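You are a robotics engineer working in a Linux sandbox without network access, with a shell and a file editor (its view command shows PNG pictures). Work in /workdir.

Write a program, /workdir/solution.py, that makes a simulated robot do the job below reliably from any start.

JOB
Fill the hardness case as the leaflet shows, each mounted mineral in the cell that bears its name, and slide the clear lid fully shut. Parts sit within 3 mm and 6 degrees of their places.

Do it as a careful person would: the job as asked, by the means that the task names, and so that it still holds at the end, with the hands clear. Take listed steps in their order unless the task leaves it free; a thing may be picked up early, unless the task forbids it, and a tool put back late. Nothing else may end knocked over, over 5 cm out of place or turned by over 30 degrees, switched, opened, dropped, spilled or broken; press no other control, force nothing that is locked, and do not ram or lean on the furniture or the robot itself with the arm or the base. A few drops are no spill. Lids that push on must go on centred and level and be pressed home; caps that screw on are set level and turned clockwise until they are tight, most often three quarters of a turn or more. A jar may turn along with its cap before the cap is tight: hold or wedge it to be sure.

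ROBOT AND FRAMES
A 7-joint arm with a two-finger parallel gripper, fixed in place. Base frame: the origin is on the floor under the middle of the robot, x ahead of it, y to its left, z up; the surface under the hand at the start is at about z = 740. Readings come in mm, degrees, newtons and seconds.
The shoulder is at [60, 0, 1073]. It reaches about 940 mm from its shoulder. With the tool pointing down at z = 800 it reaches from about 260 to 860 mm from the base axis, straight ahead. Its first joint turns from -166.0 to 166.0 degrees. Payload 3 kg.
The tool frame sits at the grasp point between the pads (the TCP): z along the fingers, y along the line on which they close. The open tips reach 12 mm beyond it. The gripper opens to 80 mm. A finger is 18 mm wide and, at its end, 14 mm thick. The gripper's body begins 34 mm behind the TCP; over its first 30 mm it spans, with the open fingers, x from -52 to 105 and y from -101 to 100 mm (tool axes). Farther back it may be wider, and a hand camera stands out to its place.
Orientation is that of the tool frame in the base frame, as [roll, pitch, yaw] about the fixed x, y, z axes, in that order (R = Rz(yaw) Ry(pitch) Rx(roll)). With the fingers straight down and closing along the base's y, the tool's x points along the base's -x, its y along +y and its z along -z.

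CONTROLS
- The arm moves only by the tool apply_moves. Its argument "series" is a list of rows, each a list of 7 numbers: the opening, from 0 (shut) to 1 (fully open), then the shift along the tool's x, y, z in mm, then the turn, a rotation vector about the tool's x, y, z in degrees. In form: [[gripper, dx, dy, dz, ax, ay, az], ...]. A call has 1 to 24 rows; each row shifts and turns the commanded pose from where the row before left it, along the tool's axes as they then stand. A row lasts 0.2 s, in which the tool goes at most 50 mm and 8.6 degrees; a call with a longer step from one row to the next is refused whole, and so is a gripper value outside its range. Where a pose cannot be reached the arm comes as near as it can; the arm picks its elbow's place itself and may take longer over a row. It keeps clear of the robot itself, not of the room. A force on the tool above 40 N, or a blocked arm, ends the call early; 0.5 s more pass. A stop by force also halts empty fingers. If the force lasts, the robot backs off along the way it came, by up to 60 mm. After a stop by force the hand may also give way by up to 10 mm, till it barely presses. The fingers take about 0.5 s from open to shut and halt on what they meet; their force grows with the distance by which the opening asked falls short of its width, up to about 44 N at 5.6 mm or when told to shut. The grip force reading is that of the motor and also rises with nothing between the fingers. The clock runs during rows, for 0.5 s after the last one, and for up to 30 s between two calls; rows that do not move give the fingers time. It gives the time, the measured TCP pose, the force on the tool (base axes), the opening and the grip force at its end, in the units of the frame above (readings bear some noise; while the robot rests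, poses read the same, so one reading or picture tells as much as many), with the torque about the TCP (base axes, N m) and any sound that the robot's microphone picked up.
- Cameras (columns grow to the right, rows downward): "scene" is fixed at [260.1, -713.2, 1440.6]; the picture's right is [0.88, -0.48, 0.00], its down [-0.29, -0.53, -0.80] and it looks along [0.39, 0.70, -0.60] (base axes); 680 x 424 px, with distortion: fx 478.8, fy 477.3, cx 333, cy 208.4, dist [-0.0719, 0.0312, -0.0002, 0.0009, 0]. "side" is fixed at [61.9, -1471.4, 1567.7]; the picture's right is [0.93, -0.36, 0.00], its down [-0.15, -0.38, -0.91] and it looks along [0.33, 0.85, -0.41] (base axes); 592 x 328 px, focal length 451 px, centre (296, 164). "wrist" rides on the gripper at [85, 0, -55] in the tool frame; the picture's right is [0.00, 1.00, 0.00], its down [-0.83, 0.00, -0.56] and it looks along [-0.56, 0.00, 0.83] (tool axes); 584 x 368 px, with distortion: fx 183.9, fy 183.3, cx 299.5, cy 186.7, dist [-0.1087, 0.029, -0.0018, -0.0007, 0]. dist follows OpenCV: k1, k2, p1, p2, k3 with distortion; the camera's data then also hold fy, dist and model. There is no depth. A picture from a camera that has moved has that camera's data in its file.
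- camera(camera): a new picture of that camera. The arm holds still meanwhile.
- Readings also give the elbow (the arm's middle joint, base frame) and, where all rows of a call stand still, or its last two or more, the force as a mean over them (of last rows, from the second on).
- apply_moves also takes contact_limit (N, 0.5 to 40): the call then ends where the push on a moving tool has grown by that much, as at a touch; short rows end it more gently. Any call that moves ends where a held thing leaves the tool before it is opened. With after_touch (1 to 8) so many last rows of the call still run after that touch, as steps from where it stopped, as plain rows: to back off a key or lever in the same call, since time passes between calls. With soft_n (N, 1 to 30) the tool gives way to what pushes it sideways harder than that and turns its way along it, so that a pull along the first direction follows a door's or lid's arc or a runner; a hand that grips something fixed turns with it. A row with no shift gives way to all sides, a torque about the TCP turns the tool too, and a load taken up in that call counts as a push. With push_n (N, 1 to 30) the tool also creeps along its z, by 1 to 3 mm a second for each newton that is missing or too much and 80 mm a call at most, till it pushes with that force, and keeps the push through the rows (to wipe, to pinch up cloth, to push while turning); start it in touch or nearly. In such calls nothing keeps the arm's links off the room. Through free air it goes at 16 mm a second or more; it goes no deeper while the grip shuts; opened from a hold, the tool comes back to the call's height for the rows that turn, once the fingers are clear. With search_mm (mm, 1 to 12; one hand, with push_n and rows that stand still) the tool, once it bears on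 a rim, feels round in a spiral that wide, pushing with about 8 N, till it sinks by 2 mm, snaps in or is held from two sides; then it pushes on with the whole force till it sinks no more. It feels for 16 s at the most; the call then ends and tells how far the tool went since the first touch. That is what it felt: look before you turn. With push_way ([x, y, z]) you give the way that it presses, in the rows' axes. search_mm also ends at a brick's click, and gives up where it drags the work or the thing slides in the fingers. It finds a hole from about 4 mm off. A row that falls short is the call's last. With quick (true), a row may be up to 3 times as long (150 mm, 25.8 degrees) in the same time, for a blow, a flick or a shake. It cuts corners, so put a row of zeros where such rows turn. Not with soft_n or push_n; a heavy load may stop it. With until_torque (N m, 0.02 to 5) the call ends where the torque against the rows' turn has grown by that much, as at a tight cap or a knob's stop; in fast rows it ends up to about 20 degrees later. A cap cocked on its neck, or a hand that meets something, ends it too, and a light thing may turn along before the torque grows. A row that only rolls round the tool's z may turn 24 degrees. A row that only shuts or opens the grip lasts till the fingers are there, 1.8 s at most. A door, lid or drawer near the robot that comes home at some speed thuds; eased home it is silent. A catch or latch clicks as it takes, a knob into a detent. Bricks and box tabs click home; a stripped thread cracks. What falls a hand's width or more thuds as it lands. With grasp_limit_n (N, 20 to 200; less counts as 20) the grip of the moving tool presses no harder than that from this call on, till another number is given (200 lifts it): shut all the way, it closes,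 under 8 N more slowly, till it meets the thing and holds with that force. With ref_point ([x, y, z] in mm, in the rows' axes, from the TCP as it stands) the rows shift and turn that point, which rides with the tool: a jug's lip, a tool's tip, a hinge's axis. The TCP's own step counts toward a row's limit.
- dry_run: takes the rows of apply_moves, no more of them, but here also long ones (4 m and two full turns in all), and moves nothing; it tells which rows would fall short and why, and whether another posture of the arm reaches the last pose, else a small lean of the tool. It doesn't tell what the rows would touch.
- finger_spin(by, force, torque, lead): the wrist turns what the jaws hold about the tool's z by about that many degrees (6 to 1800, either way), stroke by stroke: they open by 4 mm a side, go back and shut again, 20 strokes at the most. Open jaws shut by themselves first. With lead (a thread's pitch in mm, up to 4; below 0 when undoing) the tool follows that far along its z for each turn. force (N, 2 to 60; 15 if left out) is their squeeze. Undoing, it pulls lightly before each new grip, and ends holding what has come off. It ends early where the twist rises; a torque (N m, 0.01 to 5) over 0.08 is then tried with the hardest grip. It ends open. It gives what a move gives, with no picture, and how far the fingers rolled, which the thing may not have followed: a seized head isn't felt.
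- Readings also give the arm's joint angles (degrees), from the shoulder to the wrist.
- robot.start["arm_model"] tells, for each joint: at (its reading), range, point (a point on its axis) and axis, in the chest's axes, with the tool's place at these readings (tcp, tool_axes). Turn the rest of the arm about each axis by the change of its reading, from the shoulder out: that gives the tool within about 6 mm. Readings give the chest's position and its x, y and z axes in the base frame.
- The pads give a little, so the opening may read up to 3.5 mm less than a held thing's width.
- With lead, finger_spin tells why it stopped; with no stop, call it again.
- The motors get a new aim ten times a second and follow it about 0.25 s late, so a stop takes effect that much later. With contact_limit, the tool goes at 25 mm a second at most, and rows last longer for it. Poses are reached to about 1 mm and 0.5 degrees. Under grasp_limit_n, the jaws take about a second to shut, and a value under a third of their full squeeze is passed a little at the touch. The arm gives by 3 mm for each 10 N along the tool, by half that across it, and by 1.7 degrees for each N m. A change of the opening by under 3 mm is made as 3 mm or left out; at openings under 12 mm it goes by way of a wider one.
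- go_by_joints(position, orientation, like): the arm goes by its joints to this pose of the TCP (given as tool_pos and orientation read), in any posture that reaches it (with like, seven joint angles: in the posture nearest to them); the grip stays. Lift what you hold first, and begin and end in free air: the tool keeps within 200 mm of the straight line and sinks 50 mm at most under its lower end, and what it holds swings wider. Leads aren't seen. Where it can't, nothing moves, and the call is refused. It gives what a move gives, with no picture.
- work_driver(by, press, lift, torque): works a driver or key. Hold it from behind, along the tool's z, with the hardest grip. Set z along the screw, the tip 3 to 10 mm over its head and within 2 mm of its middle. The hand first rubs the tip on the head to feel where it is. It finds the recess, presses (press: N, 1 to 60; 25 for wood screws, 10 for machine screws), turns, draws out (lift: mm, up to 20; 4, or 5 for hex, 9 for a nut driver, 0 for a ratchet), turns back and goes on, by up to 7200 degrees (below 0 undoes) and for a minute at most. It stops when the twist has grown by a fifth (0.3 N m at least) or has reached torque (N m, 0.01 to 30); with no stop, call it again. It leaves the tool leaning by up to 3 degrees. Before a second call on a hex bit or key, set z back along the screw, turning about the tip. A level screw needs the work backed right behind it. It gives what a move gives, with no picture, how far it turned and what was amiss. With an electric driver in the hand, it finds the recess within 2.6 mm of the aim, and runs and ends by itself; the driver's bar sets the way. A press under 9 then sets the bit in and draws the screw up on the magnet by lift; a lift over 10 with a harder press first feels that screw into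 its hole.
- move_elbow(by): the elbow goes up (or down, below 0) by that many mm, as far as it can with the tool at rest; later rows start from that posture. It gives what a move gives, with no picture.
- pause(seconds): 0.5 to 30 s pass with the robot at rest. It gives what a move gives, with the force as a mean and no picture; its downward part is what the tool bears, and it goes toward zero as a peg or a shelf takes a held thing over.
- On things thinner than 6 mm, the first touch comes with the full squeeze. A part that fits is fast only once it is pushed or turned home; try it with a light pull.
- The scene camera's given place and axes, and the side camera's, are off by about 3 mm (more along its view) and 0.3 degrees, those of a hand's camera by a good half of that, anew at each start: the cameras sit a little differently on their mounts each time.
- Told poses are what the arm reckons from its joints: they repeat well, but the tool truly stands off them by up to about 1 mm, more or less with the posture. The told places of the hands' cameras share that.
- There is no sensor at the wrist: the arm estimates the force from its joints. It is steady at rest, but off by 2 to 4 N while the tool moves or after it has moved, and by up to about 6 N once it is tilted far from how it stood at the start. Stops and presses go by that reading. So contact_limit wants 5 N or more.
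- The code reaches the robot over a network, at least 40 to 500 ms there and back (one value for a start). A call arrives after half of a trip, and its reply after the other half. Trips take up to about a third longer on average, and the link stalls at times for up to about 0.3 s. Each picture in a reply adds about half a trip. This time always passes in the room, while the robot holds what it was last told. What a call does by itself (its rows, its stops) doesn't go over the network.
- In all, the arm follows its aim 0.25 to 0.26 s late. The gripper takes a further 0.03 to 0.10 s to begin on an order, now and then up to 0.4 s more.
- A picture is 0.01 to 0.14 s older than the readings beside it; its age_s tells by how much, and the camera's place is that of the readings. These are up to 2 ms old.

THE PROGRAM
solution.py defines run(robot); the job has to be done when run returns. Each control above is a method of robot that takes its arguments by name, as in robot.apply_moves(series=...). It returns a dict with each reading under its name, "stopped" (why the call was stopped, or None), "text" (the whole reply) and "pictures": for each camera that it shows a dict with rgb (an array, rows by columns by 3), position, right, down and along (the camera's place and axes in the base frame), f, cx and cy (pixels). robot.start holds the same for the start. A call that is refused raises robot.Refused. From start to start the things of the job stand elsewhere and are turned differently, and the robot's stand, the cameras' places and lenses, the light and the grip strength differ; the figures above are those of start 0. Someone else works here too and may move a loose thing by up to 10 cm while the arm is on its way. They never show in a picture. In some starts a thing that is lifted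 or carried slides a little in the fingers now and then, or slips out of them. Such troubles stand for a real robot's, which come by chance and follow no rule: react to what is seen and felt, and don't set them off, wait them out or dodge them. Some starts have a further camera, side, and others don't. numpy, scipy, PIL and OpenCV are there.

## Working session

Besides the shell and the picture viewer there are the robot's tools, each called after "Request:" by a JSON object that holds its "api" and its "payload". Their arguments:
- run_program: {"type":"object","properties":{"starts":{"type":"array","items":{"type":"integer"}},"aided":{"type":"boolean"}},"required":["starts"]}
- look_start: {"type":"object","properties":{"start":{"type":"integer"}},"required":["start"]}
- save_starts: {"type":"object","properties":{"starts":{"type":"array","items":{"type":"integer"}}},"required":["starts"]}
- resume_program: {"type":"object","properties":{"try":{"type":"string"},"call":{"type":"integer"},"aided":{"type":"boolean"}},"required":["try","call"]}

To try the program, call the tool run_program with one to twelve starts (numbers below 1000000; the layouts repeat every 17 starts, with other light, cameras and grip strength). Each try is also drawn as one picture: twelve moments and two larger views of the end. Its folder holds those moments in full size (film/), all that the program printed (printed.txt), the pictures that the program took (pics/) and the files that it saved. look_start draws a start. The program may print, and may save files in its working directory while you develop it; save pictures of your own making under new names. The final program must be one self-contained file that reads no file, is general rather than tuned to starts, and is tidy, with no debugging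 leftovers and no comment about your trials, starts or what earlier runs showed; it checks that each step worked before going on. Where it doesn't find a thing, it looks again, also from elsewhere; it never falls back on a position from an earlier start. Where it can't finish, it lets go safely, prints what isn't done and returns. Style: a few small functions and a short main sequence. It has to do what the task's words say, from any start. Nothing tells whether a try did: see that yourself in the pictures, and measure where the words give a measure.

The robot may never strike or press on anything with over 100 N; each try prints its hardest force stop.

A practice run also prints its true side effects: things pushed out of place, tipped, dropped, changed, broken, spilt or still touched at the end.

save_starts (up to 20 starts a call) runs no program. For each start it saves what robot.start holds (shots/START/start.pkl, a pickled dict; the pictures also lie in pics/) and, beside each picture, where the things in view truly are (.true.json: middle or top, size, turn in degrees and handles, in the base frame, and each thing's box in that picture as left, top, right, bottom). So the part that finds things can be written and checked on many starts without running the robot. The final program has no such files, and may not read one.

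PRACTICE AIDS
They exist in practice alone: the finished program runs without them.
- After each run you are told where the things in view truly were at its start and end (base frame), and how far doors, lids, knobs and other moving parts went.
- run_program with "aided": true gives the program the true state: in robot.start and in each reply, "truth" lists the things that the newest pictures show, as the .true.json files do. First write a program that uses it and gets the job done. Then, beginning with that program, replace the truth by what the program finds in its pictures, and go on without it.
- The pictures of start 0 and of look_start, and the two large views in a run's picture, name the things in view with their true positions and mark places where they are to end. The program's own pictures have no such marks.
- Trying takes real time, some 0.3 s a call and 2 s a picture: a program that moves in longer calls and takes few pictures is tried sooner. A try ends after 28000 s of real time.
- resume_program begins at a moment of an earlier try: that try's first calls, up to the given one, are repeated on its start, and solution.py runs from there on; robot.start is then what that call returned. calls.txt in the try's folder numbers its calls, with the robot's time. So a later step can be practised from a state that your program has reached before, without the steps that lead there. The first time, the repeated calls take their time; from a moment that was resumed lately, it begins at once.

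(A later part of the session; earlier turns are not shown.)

```bash
cd /workdir/d; wc -l main.py; sed -n 1,380p main.py
```

```text
1081 main.py
"""Fills the hardness case with the nine mounted minerals and slides its clear lid shut.

Things are found by laying edge models over the wrist camera's pictures. Poses are 4 x 4 matrices (mm, degrees).
The hand's frame sits at the TCP with z up the fingers and x pointing away from the camera. The case's frame lies
on the table under its middle, with x toward the first row and the lid's slot at -y. A mount's frame is at the
middle of its block, the lid's on its pane under the knob, with x the way it slides.
"""
import contextlib
import functools
import itertools

import cv2
import numpy as np
from numpy.linalg import inv, norm
from scipy import ndimage
from scipy.optimize import least_squares
from scipy.spatial.transform import Rotation

TABLE = 740.
TRAVEL = TABLE + 102
SHOULDER = np.array([60, 0, 1073.])
EYE = np.array([-85, 0, 55.])
GREY, WOOD, GREEN = np.array([[1 / 3, 1 / 3, 1 / 3], [1.5, 0, -1.5], [-1, 2, -1]])

# Each mineral's colour against its white block (log red/green, log blue/green, log green), in the order of the cells.
TINTS = {'talc': (-.13, -.16, -.19), 'gypsum': (.01, 0, -.09), 'calcite': (.40, -.77, -.45),
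         'fluorite': (.32, .69, -1.15), 'apatite': (-.74, .08, -.54), 'orthoclase': (.28, -.06, -.42),
         'quartz': (.13, -.11, -.88), 'topaz': (.09, -.74, -.15), 'corundum': (.88, .22, -1.3)}
CELLS = {name: (58 * (1 - i // 3), 58 * (1 - i % 3), 20) for i, name in enumerate(TINTS)}
# Row by row as on the leaflet; the outer cells come first, as the hand leans over the middle to clear the walls.
ORDER = sorted(CELLS, key=lambda name: (-CELLS[name][0], CELLS[name][1] == 0))
LEANS = {58: 7, 0: 2, -58: -4}
BLOCK_WIDTH, KNOB_WIDTH, BLOCK_OPENING, APPROACH = 33, 23.5, 40, 28
LID_SHUT, LID_LEVEL, KNOB_GRIP = -4, 57.2, 14.5
# The lid's way in, as its y in the case's frame and its height over the slot; the last stage presses it home.
LID_STAGES = [(-245, 30), (-222, 2.4), (-199, 2.4), (-186, .8), (-165, .2), (-90, .2), (LID_SHUT + 3, .2)]


class Setback(Exception):
    """A step didn't work out."""


def check(condition, trouble):
    if not condition:
        raise Setback(trouble)


# ---------------------------------------------------------------- geometry

def frame(x=0., y=0., z=0., yaw=0., pitch=0., roll=0.):
    pose = np.eye(4)
    pose[:3, :3] = Rotation.from_euler('xyz', [roll, pitch, yaw], degrees=True).as_matrix()
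    pose[:3, 3] = x, y, z
    return pose


def from_step(step):
    pose = frame(*step[:3])
    pose[:3, :3] = Rotation.from_rotvec(step[3:], degrees=True).as_matrix()
    return pose


def to_step(pose):
    return np.r_[pose[:3, 3], Rotation.from_matrix(pose[:3, :3]).as_rotvec(degrees=True)]


def apply(pose, points):
    return np.asarray(points, float) @ pose[:3, :3].T + pose[:3, 3]


def raised(pose, height):
    """The pose, lifted to at least that height."""
    return frame(z=max(0, height - pose[2, 3])) @ pose


def heading(pose):
    return np.degrees(np.arctan2(pose[1, 0], pose[0, 0]))


def bearing(pose):
    return np.degrees(np.arctan2(pose[1, 3], pose[0, 3] - SHOULDER[0]))


def tilt(pose):
    return np.degrees(np.arccos(np.clip(pose[2, 2], -1, 1)))


def apart(a, b):
    return norm(a[:3, 3] - b[:3, 3])


def boxes(pose, spans):
    """Solids from spans (x0, x1, y0, y1, z0, z1) in a frame."""
    into = inv(pose)
    return [(into, np.array(span[0::2], float), np.array(span[1::2], float)) for span in spans]


def hidden(eye, points, solids):
    covered = np.zeros(points.shape[:-1], bool)
    for into, low, high in solids:
        start = apply(into, eye)
        way = apply(into, points) - start + 1e-9
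        a, b = (low - start) / way, (high - start) / way
        enter, leave = np.minimum(a, b).max(-1), np.maximum(a, b).min(-1)
        covered |= (enter < leave) & (enter < 1) & (leave > 0)
    return covered


def clearance(points, solids):
    """The least distance from the points to the solids, below zero inside one."""
    into, low, high = map(np.array, zip(*solids))
    local = points @ into[:, :3, :3].transpose(0, 2, 1) + into[:, None, :3, 3]
    beyond = np.maximum(low[:, None] - local, local - high[:, None])
    return (norm(np.maximum(beyond, 0), axis=-1) + np.minimum(beyond.max(-1), 0)).min()


# ---------------------------------------------------------------- shapes

def edge(a, b, dark=(0, 0, 0), spacing=4., channel=GREY):
    """Samples of an edge: place, extent, the side that is darker (zero for either) and the colour mix to see it in."""
    a, b = np.array(a, float), np.array(b, float)
    count = max(1, round(norm(b - a) / spacing))
    points = a + (np.arange(count)[:, None] + .5) / count * (b - a)
    return np.stack(np.broadcast_arrays(points, (b - a) / count, np.array(dark, float), channel), 1)


def outline(x0, x1, y0, y1, z, dark=1, spacing=4., channel=GREY):
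    """A level rectangle that is darker outside (1), inside (-1) or on either side (0)."""
    return np.vstack([edge((x, y0, z), (x, y1, z), (out, 0, 0), spacing, channel) for x, out in ((x0, -dark), (x1, dark))] +
                     [edge((x0, y, z), (x1, y, z), (0, out, 0), spacing, channel) for y, out in ((y0, -dark), (y1, dark))])


def turned(edges, yaw):
    return np.concatenate([apply(frame(yaw=yaw), edges[:, :3]), edges[:, 3:]], 1)


def all_round(times, *edges):
    return np.vstack([turned(np.vstack(edges), 360 * k / times) for k in range(times)])


def ring(radius, z):
    return all_round(24, edge((radius, -1.5, z), (radius, 1.5, z), (1, 0, 0), 3, WOOD))


FLIP = frame(pitch=180)
WALLS = [(-108, -100.7, -108, 108, 1, 62.5), (100.7, 108, -108, 108, 1, 62.5),
         (-108, 108, 100.7, 108, 1, 62.5), (-108, 108, -108, -100.7, 1, 52.5), (-108, 108, -108, 108, 1, 15)]
BLOCK_BODY = [(-16.7, 16.7, -16.7, 16.7, -9.7, 9.2), (-12, 12, -12, 12, 9, 23)]
MOUNT_ROOM = [(-17.5, 17.5, -17.5, 17.5, -10, 10), (-14, 14, -14, 14, 10, 26)]
KNOB_BODY = [(-8, 8, -8, 8, 0, 17), (-10.5, 10.5, -4, 4, 0, 17), (-4, 4, -10.5, 10.5, 0, 17)]

LABELS = np.vstack([outline(x + 19.5, x + 31, y - 26.7, y + 26.7, 16) for x, y, _ in CELLS.values()])
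BLOCK_OUTLINE = all_round(4, edge((17, 17, -8), (17, 17, 8), (.7, .7, 0), 8),
                          *(edge((17, -15, 9.75 * up), (17, 15, 9.75 * up), (.7, 0, .7 * up), 7.5) for up in (-1, 1)))
BLOCK_TOP = outline(-17, 17, -17, 17, 9.5, 1, 5)
KNOB_TOP = ring(12, 17.6)
LEAFLET_FOOT = edge((0, -210, 1), (0, 210, 1), (-1, 0, 0))

# A model is a thing's edges and the boxes with which it hides them.
CASE = np.vstack([LABELS, outline(-100, 100, -100, 100, 16, -1)] +
                 [edge((x, -85, 62.7), (x, 95, 62.7)) for x in (-108.7, -100, 100, 108.7)] +
                 [edge((-95, y, z), (95, y, z)) for y, z in ((108.7, 62.7), (100, 62.7), (-100, 52.8), (-108.7, 52.8))]), WALLS
BOARD = np.vstack([outline(-130, 130, -125, 125, 12, 1, 4, WOOD), outline(-125, 125, -120, 120, 12, -1, 4, WOOD)]), []
MOUNT, TUMBLED_MOUNT = ((all_round(4, edge((17, -17, 9.5), (17, 17, 9.5), (lit, 0, 0), 3), edge((17, -17, -10), (17, 17, -10), spacing=3),
                                   edge((17, 17, -9), (17, 17, 9), spacing=3), edge((17, -13, 6.5), (17, 13, 6.5), (0, 0, -1), 6),
                                   edge((17, -13, -1.7), (17, 13, -1.7), (0, 0, 1), 6)), BLOCK_BODY) for lit in (1, 0))
HELD_MOUNT = np.vstack([edge((-16.4, -17, -10), (-16.4, 17, -10), (0, 0, -1), 2), edge((17.6, -17, 10), (17.6, 17, 10), (1, 0, 0), 2)] +
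                       [edge((-16.4, y, -9), (-16.4, y, 9), (0, y, 0), 2) for y in (-17, 17)] +
                       [edge((-16, y, 10), (16, y, 10), (0, y, 0), 2) for y in (-17, 17)]), BLOCK_BODY
KNOB = np.vstack([KNOB_TOP, ring(11.4, -.3)]), KNOB_BODY
PANE = outline(-103.75, 103.75, -103.75, 103.75, -.5, 1, 10, GREEN), KNOB_BODY


# Points on the blank parts of a block's faces, with each face's normal, and points within its mineral.
BLOCK_FACES = [(turn[:3, 0], apply(turn, [(17, y, z) for y in (-13, -6.5, 0, 6.5, 13) for z in (-7, -4.5)]))
               for turn in (frame(yaw=yaw) for yaw in range(0, 360, 90))]
BLOCK_FACES += [((0, 0, -1), [(x, y, -10) for x in (-13, -4, 4, 13) for y in (-13, -4, 4, 13)]),
                ((0, 0, 1), [(x * a, y * b, 9.5) for x in (-1, 1) for y in (-1, 1) for a, b in ((14, 14), (14.5, 11), (11, 14.5))])]
STONE = [(r * np.cos(a), r * np.sin(a), 15) for r in (2, 4.5, 7) for a in np.radians(np.arange(0, 360, 30))]


def mount_skin():
    """Points on a mount's block and on the dome of its mineral, and the normals there."""
    sides = [(apply(turn, (17, y, z)), turn[:3, 0])
             for turn in yaws(0, 270, 90) for y in np.linspace(-17, 17, 13) for z in np.linspace(-10, 10, 8)]
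    ends = [((x, y, 10 * up), (0, 0, up)) for up in (-1, 1) for x, y in itertools.product(np.linspace(-17, 17, 13), repeat=2)]
    dome = [(apply(turn, (12.5 * np.cos(a), 0, 12 + 12.5 * np.sin(a))), apply(turn, (np.cos(a), 0, np.sin(a))))
            for turn in yaws(0, 345, 15) for a in np.radians(range(0, 90, 15))]
    return map(np.array, zip(*sides, *ends, *dome))


def yaws(first, last, step):
    return [frame(yaw=yaw) for yaw in np.arange(first, last + .1, step)]


def tumbles(*tilts):
    """The ways a block can lie at these tilts, about 15 degrees apart."""
    return [frame(yaw=yaw, pitch=pitch) @ spin for pitch in tilts for spin in yaws(0, 75, 15)
            for yaw in np.arange(0, 360, 15 / (np.sin(np.radians(pitch)) + .01))]


def hand_spans(opening):
    """Boxes round the parts of the hand that the camera sees."""
    spans = [(-21, 25, -102, 102, 33, 100)]
    for inner, outer, low, high in ((-1, 17, -13, 7), (2, 22, 7, 17), (8, 28, 17, 34)):
        inner, outer = opening / 2 + inner, opening / 2 + outer
        spans += [(-11, 11, inner, outer, low, high), (-11, 11, -outer, -inner, low, high)]
    return spans


@functools.cache
def hand_skin(opening):
    """Points on the fingers, the gripper's body and the camera."""
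    heights = np.arange(-12, 34, 4)
    section = [(0, -12), (5, -12), (10, -12), *zip(np.interp(heights, (-12, 8, 24), (14.5, 17, 26.4)), heights)]
    fingers = [(x, side * (opening / 2 + y), z) for x in (-9, -3, 3, 9) for side in (-1, 1) for y, z in section]
    body = [(x, y, z) for x, z in ((-25, 46), (-18, 34), (0, 34), (18, 34), (25, 46)) for y in np.arange(-102, 103, 6)]
    profile = ((30, 47), (41, 47), (52, 47), (52, 84), (-60, 62), (-80, 56), (-95, 50), (-101, 58), (-107, 68), (-107, 90))
    return np.array(fingers + body + [(x, y, z) for x, z in profile for y in (-15, -5, 5, 15)], float)


# ---------------------------------------------------------------- seeing

class View:
    """A picture from the wrist camera, with the hand's pose at the time."""

    def __init__(self, picture, hand, opening, camera_error):
        self.picture, self.hand = picture, hand
        self.rgb = cv2.GaussianBlur(picture['rgb'].astype(np.float32), (0, 0), .6)
        self.told = frame(*picture['position'])
        self.told[:3, :3] = Rotation.from_matrix(np.c_[picture['right'], picture['down'], picture['along']]).as_matrix()
        self.pose = self.told @ camera_error
        self.cover = boxes(hand, hand_spans(opening + 3))

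    def pixels(self, points):
        lens = self.picture
        local = apply(inv(self.pose), points)
        x, y = np.moveaxis(local[..., :2] / np.maximum(local[..., 2:], 1), -1, 0)
        k1, k2, p1, p2, k3 = lens.get('dist', np.zeros(5))
        r = x * x + y * y
        gain = 1 + r * (k1 + r * (k2 + r * k3))
        x, y = x * gain + 2 * p1 * x * y + p2 * (r + 2 * x * x), y * gain + p1 * (r + 2 * y * y) + 2 * p2 * x * y
        return np.stack([lens['f'] * x + lens['cx'], lens.get('fy', lens['f']) * y + lens['cy']], -1) - .5

    def sees(self, points, solids=()):
        pixels = self.pixels(points)
        inside = ((pixels > 3) & (pixels < np.array(self.rgb.shape[1::-1]) - 4)).all(-1)
        return inside & ~hidden(self.pose[:3, 3], points, self.cover + list(solids))

    def colours(self, pixels):
        grid = pixels.reshape(len(pixels), -1, 2).astype(np.float32)
        return cv2.remap(self.rgb, grid, None, cv2.INTER_LINEAR, borderMode=cv2.BORDER_REPLICATE).reshape(*pixels.shape[:-1], 3)


def edge_profiles(view, edges, pose, solids, offsets, faint):
    """How edge-like the picture is across each visible sample, and how a change of pose shifts the sample."""
    edges = edges[view.sees(apply(pose, edges[:, 0]), solids)]
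    if not len(edges):
        return np.zeros((0, len(offsets))), np.zeros((0, 6))
    points, extent, dark, channel = edges.transpose(1, 0, 2)
    pixels = view.pixels(apply(pose, points))
    along = view.pixels(apply(pose, points + extent / 2)) - view.pixels(apply(pose, points - extent / 2))
    across = along[:, ::-1] * [1, -1] / (norm(along, axis=1, keepdims=True) + 1e-9)
    slope = np.stack([((view.pixels(apply(pose, points + .1 * axis)) - pixels) * across).sum(-1) * 10 for axis in np.eye(3)], -1)
    strip = np.arange(offsets[0] - 1, offsets[-1] + 1.1, .5)[:, None] * across[:, None]
    rgb = np.mean([view.colours((pixels + k * along)[:, None] + strip) for k in (-.4, -.2, 0, .2, .4)], 0)
    fall = (rgb[:, :-4] - rgb[:, 4:]) / (rgb.mean((1, 2), keepdims=True) + 20)
    side = np.sign((slope * dark).sum(-1))[:, None]
    strength = np.where(side == 0, np.sqrt((fall ** 2).mean(-1)), np.maximum((fall * channel[:, None]).sum(-1) * side, 0))
    ridge = np.maximum(strength - .85 * cv2.dilate(strength, np.ones((1, 5))), 0) / .15
    ridge[:, [0, -1]] = 0
    return ridge / (strength + faint), np.c_[slope, np.radians(np.cross(points, slope))]


def fit(model, guess, views, spread, solids=(), faint=.06):
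    """The pose about `spread` from the guess that lays a model on the pictures, and the share of its edges seen there."""
    pose, spread = guess, np.array(spread, float)
    draws = np.random.default_rng(0).uniform(-1, 1, (1500, 6)) * spread * np.linspace(0, 1, 1500)[:, None] ** .3
    for reach in (24, 4, 3):
        offsets = np.arange(-reach, reach + .1, .5)
        found = [edge_profiles(view, model[0], pose, boxes(pose, model[1]) + list(solids), offsets, faint) for view in views]
        profile, slope = map(np.vstack, zip(*found))
        if len(profile) < 12:
            return guess, 0.
        step, so_far = np.zeros(6), to_step(inv(guess) @ pose)
        if pose is guess:
            hits = np.clip((slope @ draws.T + reach) * 2 + .5, 0, len(offsets) - 1).astype(int)
            step = draws[np.take_along_axis(cv2.GaussianBlur(profile, (13, 1), 2.5), hits, 1).sum(0).argmax()]
        for width in (2, 1.5, 1.2, 1, 1, 1)[0 if pose is guess else 2:]:
            weight = profile * np.exp(-.5 * ((offsets - (slope @ step)[:, None]) / width) ** 2)
            mass = weight.sum(1)
            aim, trust = weight @ offsets / (mass + 1e-9), mass ** 2 / (mass ** 2 + .5)
            step = np.linalg.solve(slope.T * trust @ slope + np.diag(4 / spread ** 2), slope.T * trust @ aim - 4 * so_far / spread ** 2)
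        pose = pose @ from_step(step)
    return pose, trust.mean()


def best(fits):
    return max(fits, key=lambda found: found[1])


def shading(views, grid, channel, solids, faint):
    """At each point of a grid, the way in which the pictures grow darker; the nearer cameras count for more."""
    falls, weights = 0, 1e-6
    for view in views:
        rgb = view.colours(view.pixels(grid))
        fall = -np.array(np.gradient(ndimage.gaussian_filter(rgb @ channel, (.6, .6, 0))))
        fall /= ndimage.uniform_filter(rgb.mean(-1), (5, 5, 1)) + 20
        coarse = grid[::3, ::3, ::3]
        weight = view.sees(coarse, solids) * (300 / norm(coarse - view.pose[:3, 3], axis=-1)) ** 4
        weight = np.kron(weight, np.ones((3, 3, 3)))[tuple(map(slice, grid.shape[:3]))]
        falls, weights = falls + fall / (norm(fall, axis=0) + faint) * weight, weights + weight
    return np.ascontiguousarray(np.moveaxis(falls / weights, 3, 1), np.float32)


def scan(edges, views, centre, size, heights, turns, solids=(), count=1, cell=2., faint=.05):
    """The likeliest poses of an outline up to `size` (x, y) from a centre, between two heights over the table, with their scores."""
    samples = np.array([apply(turn, edges[:, [0, 2]]) for turn in turns])
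    steps = np.rint(samples[:, :, 0] / cell).astype(int)
    low, high = steps.min((0, 1)) - 1, steps.max((0, 1)) + 1
    corner = np.r_[centre[:2, 3] - size, TABLE + heights[0]]
    nx, ny, nz = shape = (np.r_[2 * np.array(size), np.diff(heights)] / cell + 1).astype(int)
    grid = corner + cell * np.moveaxis(np.mgrid[tuple(map(slice, low, shape + high))], 0, -1)
    falls = shading(views, grid, edges[0, 3], solids, faint)
    top, which = np.full((nz, nx, ny), -1, np.float32), np.zeros((nz, nx, ny), int)
    for k, (darks, offsets) in enumerate(zip(samples[:, :, 1], steps - low)):
        shown = np.clip(1.2 * darks[:, 2] + .7, 0, 1)
        darks, group = np.unique((darks * shown[:, None] / shown.sum()).round(6), axis=0, return_inverse=True)
        score = np.zeros_like(top)
        for n in np.flatnonzero(darks.any(1)):
            flux = np.tensordot(darks[n].astype(np.float32), falls, 1)
            for i, j, h in offsets[group.ravel() == n]:
                score += flux[h:h + nz, i:i + nx, j:j + ny]
        which[score > top] = k
        np.maximum(top, score, out=top)
    places = corner + cell * np.moveaxis(np.mgrid[:nz, :nx, :ny][[1, 2, 0]], 0, -1)
    for into, near, far in solids:
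        top[(abs(apply(into, places) - (near + far) / 2) < (far - near) / 2 + 3).all(-1)] = -1
    found, gap = [], int(20 / cell)
    for _ in range(count):
        h, i, j = np.unravel_index(top.argmax(), top.shape)
        found.append((frame(*places[h, i, j]) @ turns[which[h, i, j]], top[h, i, j]))
        top[:, max(i - gap, 0):i + gap, max(j - gap, 0):j + gap] = -1
    return found


def log_colours(points, views, solids):
    return np.vstack([np.zeros((0, 3))] + [np.log(view.colours(view.pixels(points)) + 5)[view.sees(points, solids)] for view in views])


def inspect(pose, views, solids):
    """The share of a block's faces that looks plain white, and the mineral on it by its colour (None if unclear)."""
    own, plain, white = boxes(pose, BLOCK_BODY), [], None
    for normal, points in sorted(BLOCK_FACES, key=lambda face: pose[2, :3] @ face[0]):
        facing = [view for view in views if apply(inv(pose), view.pose[:3, 3]) @ normal > .3 * apart(view.pose, pose)]
        colours = log_colours(apply(pose, points), facing, own + solids)
        if len(colours) > 3:
            white = np.median(colours, 0)
            plain += list((abs(colours - white).max(1) < .17) & (np.ptp(white) < .45))
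    stones = [log_colours(apply(pose, STONE), [view], own[:1] + solids) for view in views]
    if not plain or sum(map(len, stones)) < 20:
        return np.mean(plain or [0]), None
    red, green, blue = np.median(np.vstack(stones), 0) - white
    misses = {name: norm((np.array([red - green, blue - green, green]) - tint) * [1, 1, .35]) for name, tint in TINTS.items()}
    name = min(misses, key=misses.get)
    blank_underside = name == 'gypsum' and max(stones, key=len)[:, 1].std() < .025
    return np.mean(plain), name if misses[name] < .2 + .25 * norm(TINTS[name][:2]) and not blank_underside else None


def levelled(pose):
    """A mount's pose, set level where it is as good as level."""
    return frame(*pose[:3, 3], heading(pose)) if tilt(pose) < 7 else pose


def upright_mounts(views, place, size, solids):
    """The poses of the mounts that stand about a place, or up on a wall of the case, by name."""
    found = []
    for edges, heights in itertools.product((BLOCK_TOP, BLOCK_OUTLINE), ((8, 29), (61, 76))):
        for guess, _ in scan(edges, views, place, (size, size), heights, yaws(0, 80, 10), solids, 1 + size // 12, 3):
            near = sorted(views, key=lambda view: apart(view.pose, guess))[:3]
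```

```bash
cd /workdir/d; sed -n 380,760p main.py
```

```text
            near = sorted(views, key=lambda view: apart(view.pose, guess))[:3]
            pose, support = fit(MOUNT, guess, near, (4, 4, 6, 6, 6, 6), solids)
            plain, name = inspect(pose, near, solids)
            if name and support > .59 and plain > .5 and clearance(pose[None, :3, 3], solids) > 2.5:
                found.append((support * plain, name, levelled(pose)))
    return {name: pose for _, name, pose in sorted(found, key=lambda each: each[0])}


def fit_tumbled(guess, views, solids):
    """The pose of a block near a guess, and how much it looks like one."""
    pose, _ = fit(TUMBLED_MOUNT, guess, views, (5, 5, 5, 14, 14, 14), solids)
    pose, support = fit(TUMBLED_MOUNT, pose, views, (3, 3, 3, 8, 8, 8), solids)
    shown = sum(view.sees(apply(pose, TUMBLED_MOUNT[0][:, 0]), solids + boxes(pose, BLOCK_BODY)).sum() for view in views)
    return levelled(pose), support * inspect(pose, views, solids)[0] ** .3 * shown / (shown + 40)


def likely_blocks(views, place, size, solids):
    """Pose and quality of up to three things about a place that look like a block, lying anyhow; the best come first."""
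    guesses, chosen = [place], []
    for tilts in np.array_split(range(0, 91, 15), 4 if size > 50 else 7):
        guesses += [guess for guess, _ in scan(BLOCK_OUTLINE, views, place, (size, size), (10, 55), tumbles(*tilts), solids, 1 + size // 40, 3)]
    found = [fit_tumbled(frame(z=-drop) @ guess @ frame(roll=flip), views, solids) for guess in guesses for flip in (0, 180) for drop in (0, 7)]
    for pose, quality in sorted(found, key=lambda each: -each[1]):
        if quality > .33 and clearance(pose[None, :3, 3], solids) > 2.5 and all(apart(pose, other) > 25 for other, _ in chosen):
            chosen.append((pose, quality))
    return chosen[:3]


def bevel_evidence(view, lid, corner):
    """Weighted evidence, and its weight, that the long side of the bevel at a corner of the pane runs along its x."""
    x, y = np.mgrid[-15:5:.25, -15:5:.25]
    patch = apply(lid, np.stack([corner[0] * (103.75 + x), corner[1] * (103.75 + y), 0 * x - .5], -1))
    if not view.sees(patch[::10, ::10]).all():
        return 0., 0.
    pixels = view.pixels(patch)
    scale = abs(np.linalg.det([pixels[-1, 40] - pixels[0, 40], pixels[40, -1] - pixels[40, 0]])) ** .5 / 20
    shape = cv2.GaussianBlur(((x < 0) & (y < 0) & (x / 6.6 + y / 3.3 < -1)) * 1., (0, 0), 4 * max(.5, 1.2 / scale))
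    mean = (shape + shape.T) / 2
    dx, dy = np.gradient(mean)
    terms = np.stack([mean, shape - mean, 0 * x + 1, x, y, dx, dy, np.gradient(dx)[0], np.gradient(dy)[1]], -1).reshape(-1, 9)
    gains, rest = np.linalg.lstsq(terms, view.colours(pixels).reshape(-1, 3) @ np.c_[GREY, GREEN / 2], rcond=None)[:2]
    weight = gains[0] / (rest + 1e-6) * len(terms) / inv(terms.T @ terms)[1, 1] * scale ** 2 / 128
    return weight @ gains[1], weight @ gains[0]


def calibrate(views, cases):
    """The camera's error on its mount that makes several sightings of the case agree, the case, and the worst miss."""
    marks = list(itertools.product((-70, 70), (-70, 70), (16, 50)))

    def misses(values):
        error, case = from_step(values[:6]), frame(*values[6:])
        gaps = [apply(view.told @ error @ inv(view.pose) @ seen, marks) - apply(case, marks) for view, seen in zip(views, cases)]
        return np.r_[np.ravel(gaps), values[:3] * .5, values[3:6] * 4, (values[8] - TABLE) * 1.6]

    result = least_squares(misses, np.r_[np.zeros(6), cases[0][:3, 3], heading(cases[0])])
    return from_step(result.x[:6]), frame(*result.x[6:]), abs(result.fun[:-7]).max()


# ---------------------------------------------------------------- the arm

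def coordinates(hand):
    """Place, yaw, pitch and roll, with the yaw counted within the wrist's range."""
    roll, pitch, yaw = Rotation.from_matrix(hand[:3, :3]).as_euler('xyz', degrees=True)
    return np.r_[hand[:3, 3], bearing(hand) + (yaw - bearing(hand) + 135) % 360 - 135, pitch, roll]


def stretch(hand):
    """The distance from the shoulder to the wrist."""
    flange = apply(hand, (0, 0, 207)) - SHOULDER
    along = flange @ hand[:3, 2]
    return np.hypot(norm(flange - along * hand[:3, 2]) - 88, along)


def twist(hand):
    """How far the wrist is turned from the middle of its range."""
    return abs(coordinates(hand)[3] - bearing(hand) - 45)


def reachable(hand):
    return stretch(hand) < 703 and twist(hand) < 150


def drawn_in(hand, limit):
    """The pose, moved toward the shoulder as far as needed to keep the arm's stretch within a limit."""
    while (excess := stretch(hand) - limit) > .1:
        way = SHOULDER - hand[:3, 3]
        hand = frame(*way * excess / norm(way)) @ hand
    return hand


def steps_between(start, goal, longest):
    """Steps of the tool from one hand pose to another: straight, but bent inward where the arm would be stretched."""
    limit = max(695, stretch(start), stretch(goal))
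    for count in itertools.count(1):
        path = [drawn_in(frame(*point), limit) @ FLIP for point in np.linspace(coordinates(start), coordinates(goal), count + 1)]
        steps = np.array([to_step(inv(a) @ b) for a, b in zip(path, path[1:])])
        if norm(steps[:, :3], axis=1).max() < longest and norm(steps[:, 3:], axis=1).max() < 8:
            return steps.tolist() + [[0] * 6]


class Arm:
    def __init__(self, robot):
        self.robot, self.reply = robot, robot.start
        self.aim, self.opening, self.camera_error = self.pose, 80, np.eye(4)

    @property
    def pose(self):
        return frame(*self.reply['tool_pos'], *self.reply['orientation'][::-1]) @ FLIP

    @property
    def loaded(self):
        return self.opening == 0 and self.reply['opening'] > 6

    def holds(self, width):
        return self.loaded and abs(self.reply['opening'] - width) < 3

    def move(self, goal, step=40, **options):
        """Goes to a pose, `step` mm a row at most, and tells whether it got there."""
        rows = [[self.opening / 80, *row] for row in steps_between(self.aim, goal, step)]
        for first in range(0, len(rows), 24):
            self.reply = self.robot.apply_moves(series=rows[first:first + 24], **options)
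            if self.reply['stopped']:
                break
        miss = to_step(inv(goal) @ self.pose)
        arrived = not self.reply['stopped'] and norm(miss) < 4
        self.aim = goal @ from_step(.3 * miss) if arrived else self.pose
        return arrived

    def go(self, goal, step=40):
        """A move through free air, which has to arrive."""
        arrived = self.move(goal, step) or not self.reply['stopped'] and self.move(goal, step)
        check(arrived, self.reply['stopped'] or 'a pose is out of reach')

    def rise(self):
        if self.aim[2, 3] < TRAVEL - 3:
            self.go(raised(self.aim, TRAVEL), 15)

    def travel(self, goal):
        """Goes up, then over everything to a pose, or to above it if it is low."""
        self.rise()
        self.go(raised(goal, TRAVEL), 25 if self.opening == 0 else 45)

    def reach(self, goal):
        """Comes down to a pose, at last along the fingers, stopping at a touch, and tells whether it got there."""
        before = goal @ frame(z=APPROACH)
        self.travel(before)
        return self.move(before, 5, contact_limit=8) and self.move(goal, 5, contact_limit=8) or apart(self.pose, goal) < 3

    def draw_back(self):
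        self.move(self.aim @ frame(z=18), 6)
        self.rise()

    def grip(self, opening):
        self.opening = opening
        self.reply = self.robot.apply_moves(series=[[opening / 80, 0, 0, 0, 0, 0, 0]])

    def picture(self):
        return View(self.robot.camera(camera='wrist')['pictures']['wrist'], self.pose, self.reply['opening'], self.camera_error)


# ---------------------------------------------------------------- what is where

class Scene:
    def __init__(self, arm):
        self.arm, self.chance = arm, np.random.default_rng(0)
        self.case = self.board = self.leaflet = None
        self.loose, self.last_seen, self.seated = {}, {}, set()
        self.carried = self.held = None
        self.snags = 0

    def let_go(self, opening):
        self.carried = None
        self.arm.grip(min(opening, 80))
        self.arm.draw_back()

    def cell(self, name):
        return self.case @ frame(*CELLS[name])

    def poses(self, but=None):
        poses = {**self.loose, **{name: self.cell(name) for name in self.seated}}
        return {name: pose for name, pose in poses.items() if name != but}

    def mounts(self, but=None):
        return [box for pose in self.poses(but).values() for box in boxes(pose, MOUNT_ROOM)]

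    def furniture(self):
        solids = [] if self.case is None else boxes(self.case, WALLS)
        return solids + ([] if self.leaflet is None else boxes(self.leaflet @ frame(pitch=34), [(0, 80, -250, 250, 0, 330)]))

    def solids(self, but=None):
        """What may hide a thing from the camera."""
        return self.mounts(but) + self.furniture()

    def obstacles(self, but=None):
        """What the hand must keep off."""
        solids = self.solids(but) + boxes(frame(z=TABLE), [(0, 2000, -2000, 2000, -100, 0)])
        return solids + ([] if self.board is None else boxes(self.board, [(-130, 130, -125, 125, 0, 11)]))

    def look(self, place, turn, back, height, pitch=0):
        """A picture from `back` mm short of a place and `height` over the table, never twice from quite the same spot."""
        turn += bearing(place) + self.chance.uniform(-5, 5)
        hand = frame(*place[:2, 3], TABLE + height, turn) @ frame(-back, pitch=pitch) @ frame(*-EYE)
        skin = np.vstack([hand_skin(80)] + ([apply(self.held, PANE[0][:, 0])] if self.carried == 'lid' else []))
        while stretch(raised(hand, TRAVEL)) > 695 or clearance(apply(hand, skin), self.obstacles()) < 12:
            hand[:3, 3] += .02 * (SHOULDER - hand[:3, 3])
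        self.arm.travel(hand)
        return self.arm.picture()

    def look_round(self, place, height):
        return [self.look(place, turn, .45 * height, height, 12) for turn in (-75, 0, 75, 150)]

    def track_case(self, views, solids=()):
        case, support = fit(CASE, self.case, views, (5, 5, 1, .3, .3, 3), self.mounts() + list(solids))
        if support > .5:
            self.case = frame(*case[:3, 3], heading(case))
        return support > .5

    def find_case(self):
        """Looks for the case where it was last seen, then along the table."""
        places = [(frame(650, y), 380) for y in (0, -200, 200)]
        for place, height in places if self.case is None else [(self.case, 260)] + places:
            view = self.look(place, 0, 120, height, 15)
            guesses = scan(LABELS, [view], place, (260, 320), (0, 0), yaws(-45, 45, 3), count=5)
            case, support = best(fit(CASE, guess, [view], (5, 5, 3, 1, 1, 3)) for guess, _ in guesses)
            if support > .4:
                self.case = case
                if self.track_case([self.look(case, 0, 60, 185, 10)]):
                    return
        raise Setback('the case is not in sight')

    def calibrate(self):
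        """Works out how the camera sits on its mount, from views of the case."""
        for _ in range(4):
            self.find_case()
            views = [self.look(self.case, turn, back, 175, pitch) for turn, back, pitch in ((-70, 75, 0), (0, 75, 0), (0, 40, 20), (70, 75, 0))]
            cases, supports = zip(*(fit(CASE, self.case, [view], (6, 6, 4, 1, 1, 3)) for view in views))
            error, case, miss = calibrate(views, cases)
            if min(supports) > .5 and miss < 1.5:
                self.arm.camera_error, self.case = error, case
                return
        raise Setback('the views of the case disagree')

    def find_leaflet(self):
        views = [self.look(self.case @ frame(70), turn, 110, 270, 12) for turn in (-75, 75)]
        self.leaflet = scan(LEAFLET_FOOT, views, self.case @ frame(220), (100, 180), (0, 0), yaws(-12, 12, 1.5), self.solids(), cell=3)[0][0]

    def find_board(self):
        for x, y in ((30, 250), (-60, 320), (30, -250)):
            beside, solids = self.case @ frame(x, y), self.solids()
            views = [self.look(beside, turn, 130, 280, 15) for turn in (60, 0)]
            guess, _ = scan(BOARD[0], views, beside, (200, 200), (0, 0), yaws(-30, 30, 2), solids)[0]
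            board, support = fit(BOARD, guess, views, (3, 3, .1, .1, .1, 2), solids)
            if support > .35:
                self.board = board
                return
        raise Setback('the board is not in sight')

    def round_the_board(self):
        return [self.board @ frame(x, y) for x, y in ((-100, 110), (80, 110), (-100, -60), (70, -60))]

    def survey(self, place, size, height):
        """Looks all round a place, notes the loose mounts that stand there and returns the views."""
        views = self.look_round(place, height)
        found = upright_mounts(views, place, size, self.furniture())
        self.loose.update({name: pose for name, pose in found.items() if name not in self.seated})
        return views

    def find_mounts(self):
        self.survey(self.board @ frame(-10, 40), 240, 230)
        for place in self.round_the_board():
            if len(self.loose) < len(CELLS):
                self.survey(place, 150, 190)

    def find_mount(self, name):
        """Looks for a mount, standing or tumbled, where it was last seen and then farther afield, ever less choosy."""
        places = [self.last_seen.get(name, self.board), self.case, *self.round_the_board(), self.case @ frame(-200), self.case @ frame(0, -220)]
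        suspects = [(None, 0)]
        for place, enough in zip(places, np.linspace(.48, .33, len(places))):
            views = self.survey(place, 150, 190)
            for guess, _ in [] if name in self.loose else likely_blocks(views, place, 150, self.solids()):
                if name not in self.loose and best(suspects)[1] < enough:
                    suspects += likely_blocks(self.survey(guess, 30, 165), guess, 30, self.solids())
            if name in self.loose or best(suspects)[1] >= enough:
                self.loose.setdefault(name, best(suspects)[0])
                return
        raise Setback(f'the {name} is not in sight')

    def in_cell(self, name, pose):
        """Whether a mount's pose is level on the floor of its cell."""
        off = inv(self.cell(name)) @ pose
        return (abs(off[:3, 3]) < 2).all() and tilt(off) < 6.5 and abs((heading(off) + 45) % 90 - 45) < 4

    def is_seated(self, name, views):
        pose, support = fit(MOUNT, self.cell(name), views, (3, 3, 5, 10, 10, 4), self.solids(name))
        return support > .4 and self.in_cell(name, pose) and inspect(pose, views, self.solids(name))[1] in (name, None)


# ---------------------------------------------------------------- the mounts

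def choose(options, obstacles):
    """Of (cost, hand pose, opening) triples, the cheapest that is in reach and has room: pose, opening and room in mm."""
    chosen = np.inf, None, None, -np.inf
    for cost, hand, opening in sorted(options, key=lambda option: option[0]):
        if cost > chosen[0]:
            break
        before, skin = hand @ frame(z=APPROACH), hand_skin(round(opening))
        if reachable(hand) and reachable(raised(hand, TRAVEL)) and reachable(raised(before, TRAVEL)):
            room = clearance(np.vstack([apply(hand, skin), apply(before, skin)]), obstacles)
            cost += 12 * max(0, 3 - room) + 200 * max(0, .5 - room)
            if cost < chosen[0]:
                chosen = cost, hand, opening, room
    return chosen[1:]


def side_grips(pose):
    """Grips on two sides of a mount's block, the cheapest from straight over its top."""
    for turn, pitch, roll in itertools.product(range(0, 360, 90), range(-180, 180, 6), (0, -6, 6, -12, 12)):
        hand = pose @ frame(yaw=turn) @ frame(pitch=pitch) @ frame(roll=roll)
        if tilt(hand) < 45:
            cost = 25 * (pitch != 0) + .7 * abs(pitch) + 2.5 * abs(roll) + abs(twist(hand) - 35) / 10
            for shift, height in itertools.product((0, -4, 4, -8, 8), (12, 15 if abs(pitch) < 40 else 7)):
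                yield cost + 2 * abs(shift) + 4 * abs(height - 12), hand @ frame(shift, 0, height), BLOCK_OPENING


def pinches(pose):
    """Grips on whatever sticks up of a mount, where both pads meet it fairly squarely."""
    points, normals = mount_skin()
    for yaw, pitch, roll in itertools.product(range(0, 360, 10), (0, -15, 15, -30, 30), (0, -12, 12, -24, 24)):
        hand = frame(*pose[:3, 3], yaw, pitch, roll)
        x, y, z = apply(inv(hand) @ pose, points).T
        facing, cost = normals @ pose[:3, :3].T @ hand[:3, 1], 170 + tilt(hand) / 3 + abs(twist(hand) - 35) / 10
        for shift, depth in itertools.product((0, -5, 5, -10, 10), (18, 14, 10, 7)):
            tips = z[abs(x - shift) < 9].max() - depth
            part = (abs(x - shift) < 10) & (z > tips)
            low, high = y[part].min(), y[part].max()
            square = min(-facing[part & (y < low + 1.5)].min(), facing[part & (y > high - 1.5)].max())
            if square > .87:
                yield cost + 400 * (1 - square) + 2 * abs(shift) - 4 * depth, hand @ frame(shift, (low + high) / 2, tips + 12), high - low + 6


def plan_grip(scene, name):
    """A grip on a mount and its room; after two snags, chance has a say, so that another grip gets its turn."""
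    options, doubt = [], 40 * max(0, scene.snags - 1)
    for grips in (side_grips, pinches):
        options += [(cost + doubt * scene.chance.random(), *grip) for cost, *grip in grips(scene.loose[name])]
        hand, opening, room = choose(options, scene.obstacles(name))
        if room > 1.5 and not doubt:
            break
    return hand, opening, room


def pick(scene, name, hand, opening, room):
    """Takes a last look at a mount, grips and lifts it, and tells whether it can go into its cell as it hangs."""
    arm, pose = scene.arm, scene.loose[name]
    scene.snags += 1
    check(room > -3, f'the fingers have no room at the {name}')
    grip, arm.opening = inv(pose) @ hand, 80
    arm.travel(hand)
    view, solids = arm.picture(), scene.solids(name)
    model, spread = (MOUNT, (5, 5, 1, .2, .2, 6)) if tilt(pose) < 1 else (TUMBLED_MOUNT, (3, 3, 3, 3, 3, 3))
    pose, support = fit(model, pose, [view], spread, solids)
    tumbled = tilt(pose) > 30
    check(support > .45 and (tumbled or inspect(pose, [view], solids)[1] in (name, None)), f'the {name} is not where it was')
    arm.opening = opening
    check(arm.reach(pose @ grip), f'the fingers met something on the way to the {name}')
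    held = max((inv(arm.pose) @ pose @ turn for turn in yaws(0, 270, 90)), key=lambda held: held[1, 1])
    arm.grip(0)
    check(arm.loaded, f'the fingers missed the {name}')
    by_sides = arm.holds(BLOCK_WIDTH) and held[1, 1] > .85
    if by_sides:
        held = frame(held[0, 3], 0, held[2, 3], pitch=np.degrees(np.arctan2(held[0, 2], held[2, 2])))
    del scene.loose[name]
    scene.carried, scene.held, scene.snags = name, held, 0
    arm.rise()
    return by_sides and not tumbled and tilt(held) < 4 and opening == BLOCK_OPENING


def carry(scene, hand):
    """Carries the mount to above a pose by way of the case's front, so that it passes over no filled cell."""
    x, y = (inv(scene.case) @ scene.arm.pose)[:2, 3]
    if abs(y) > 110:
```

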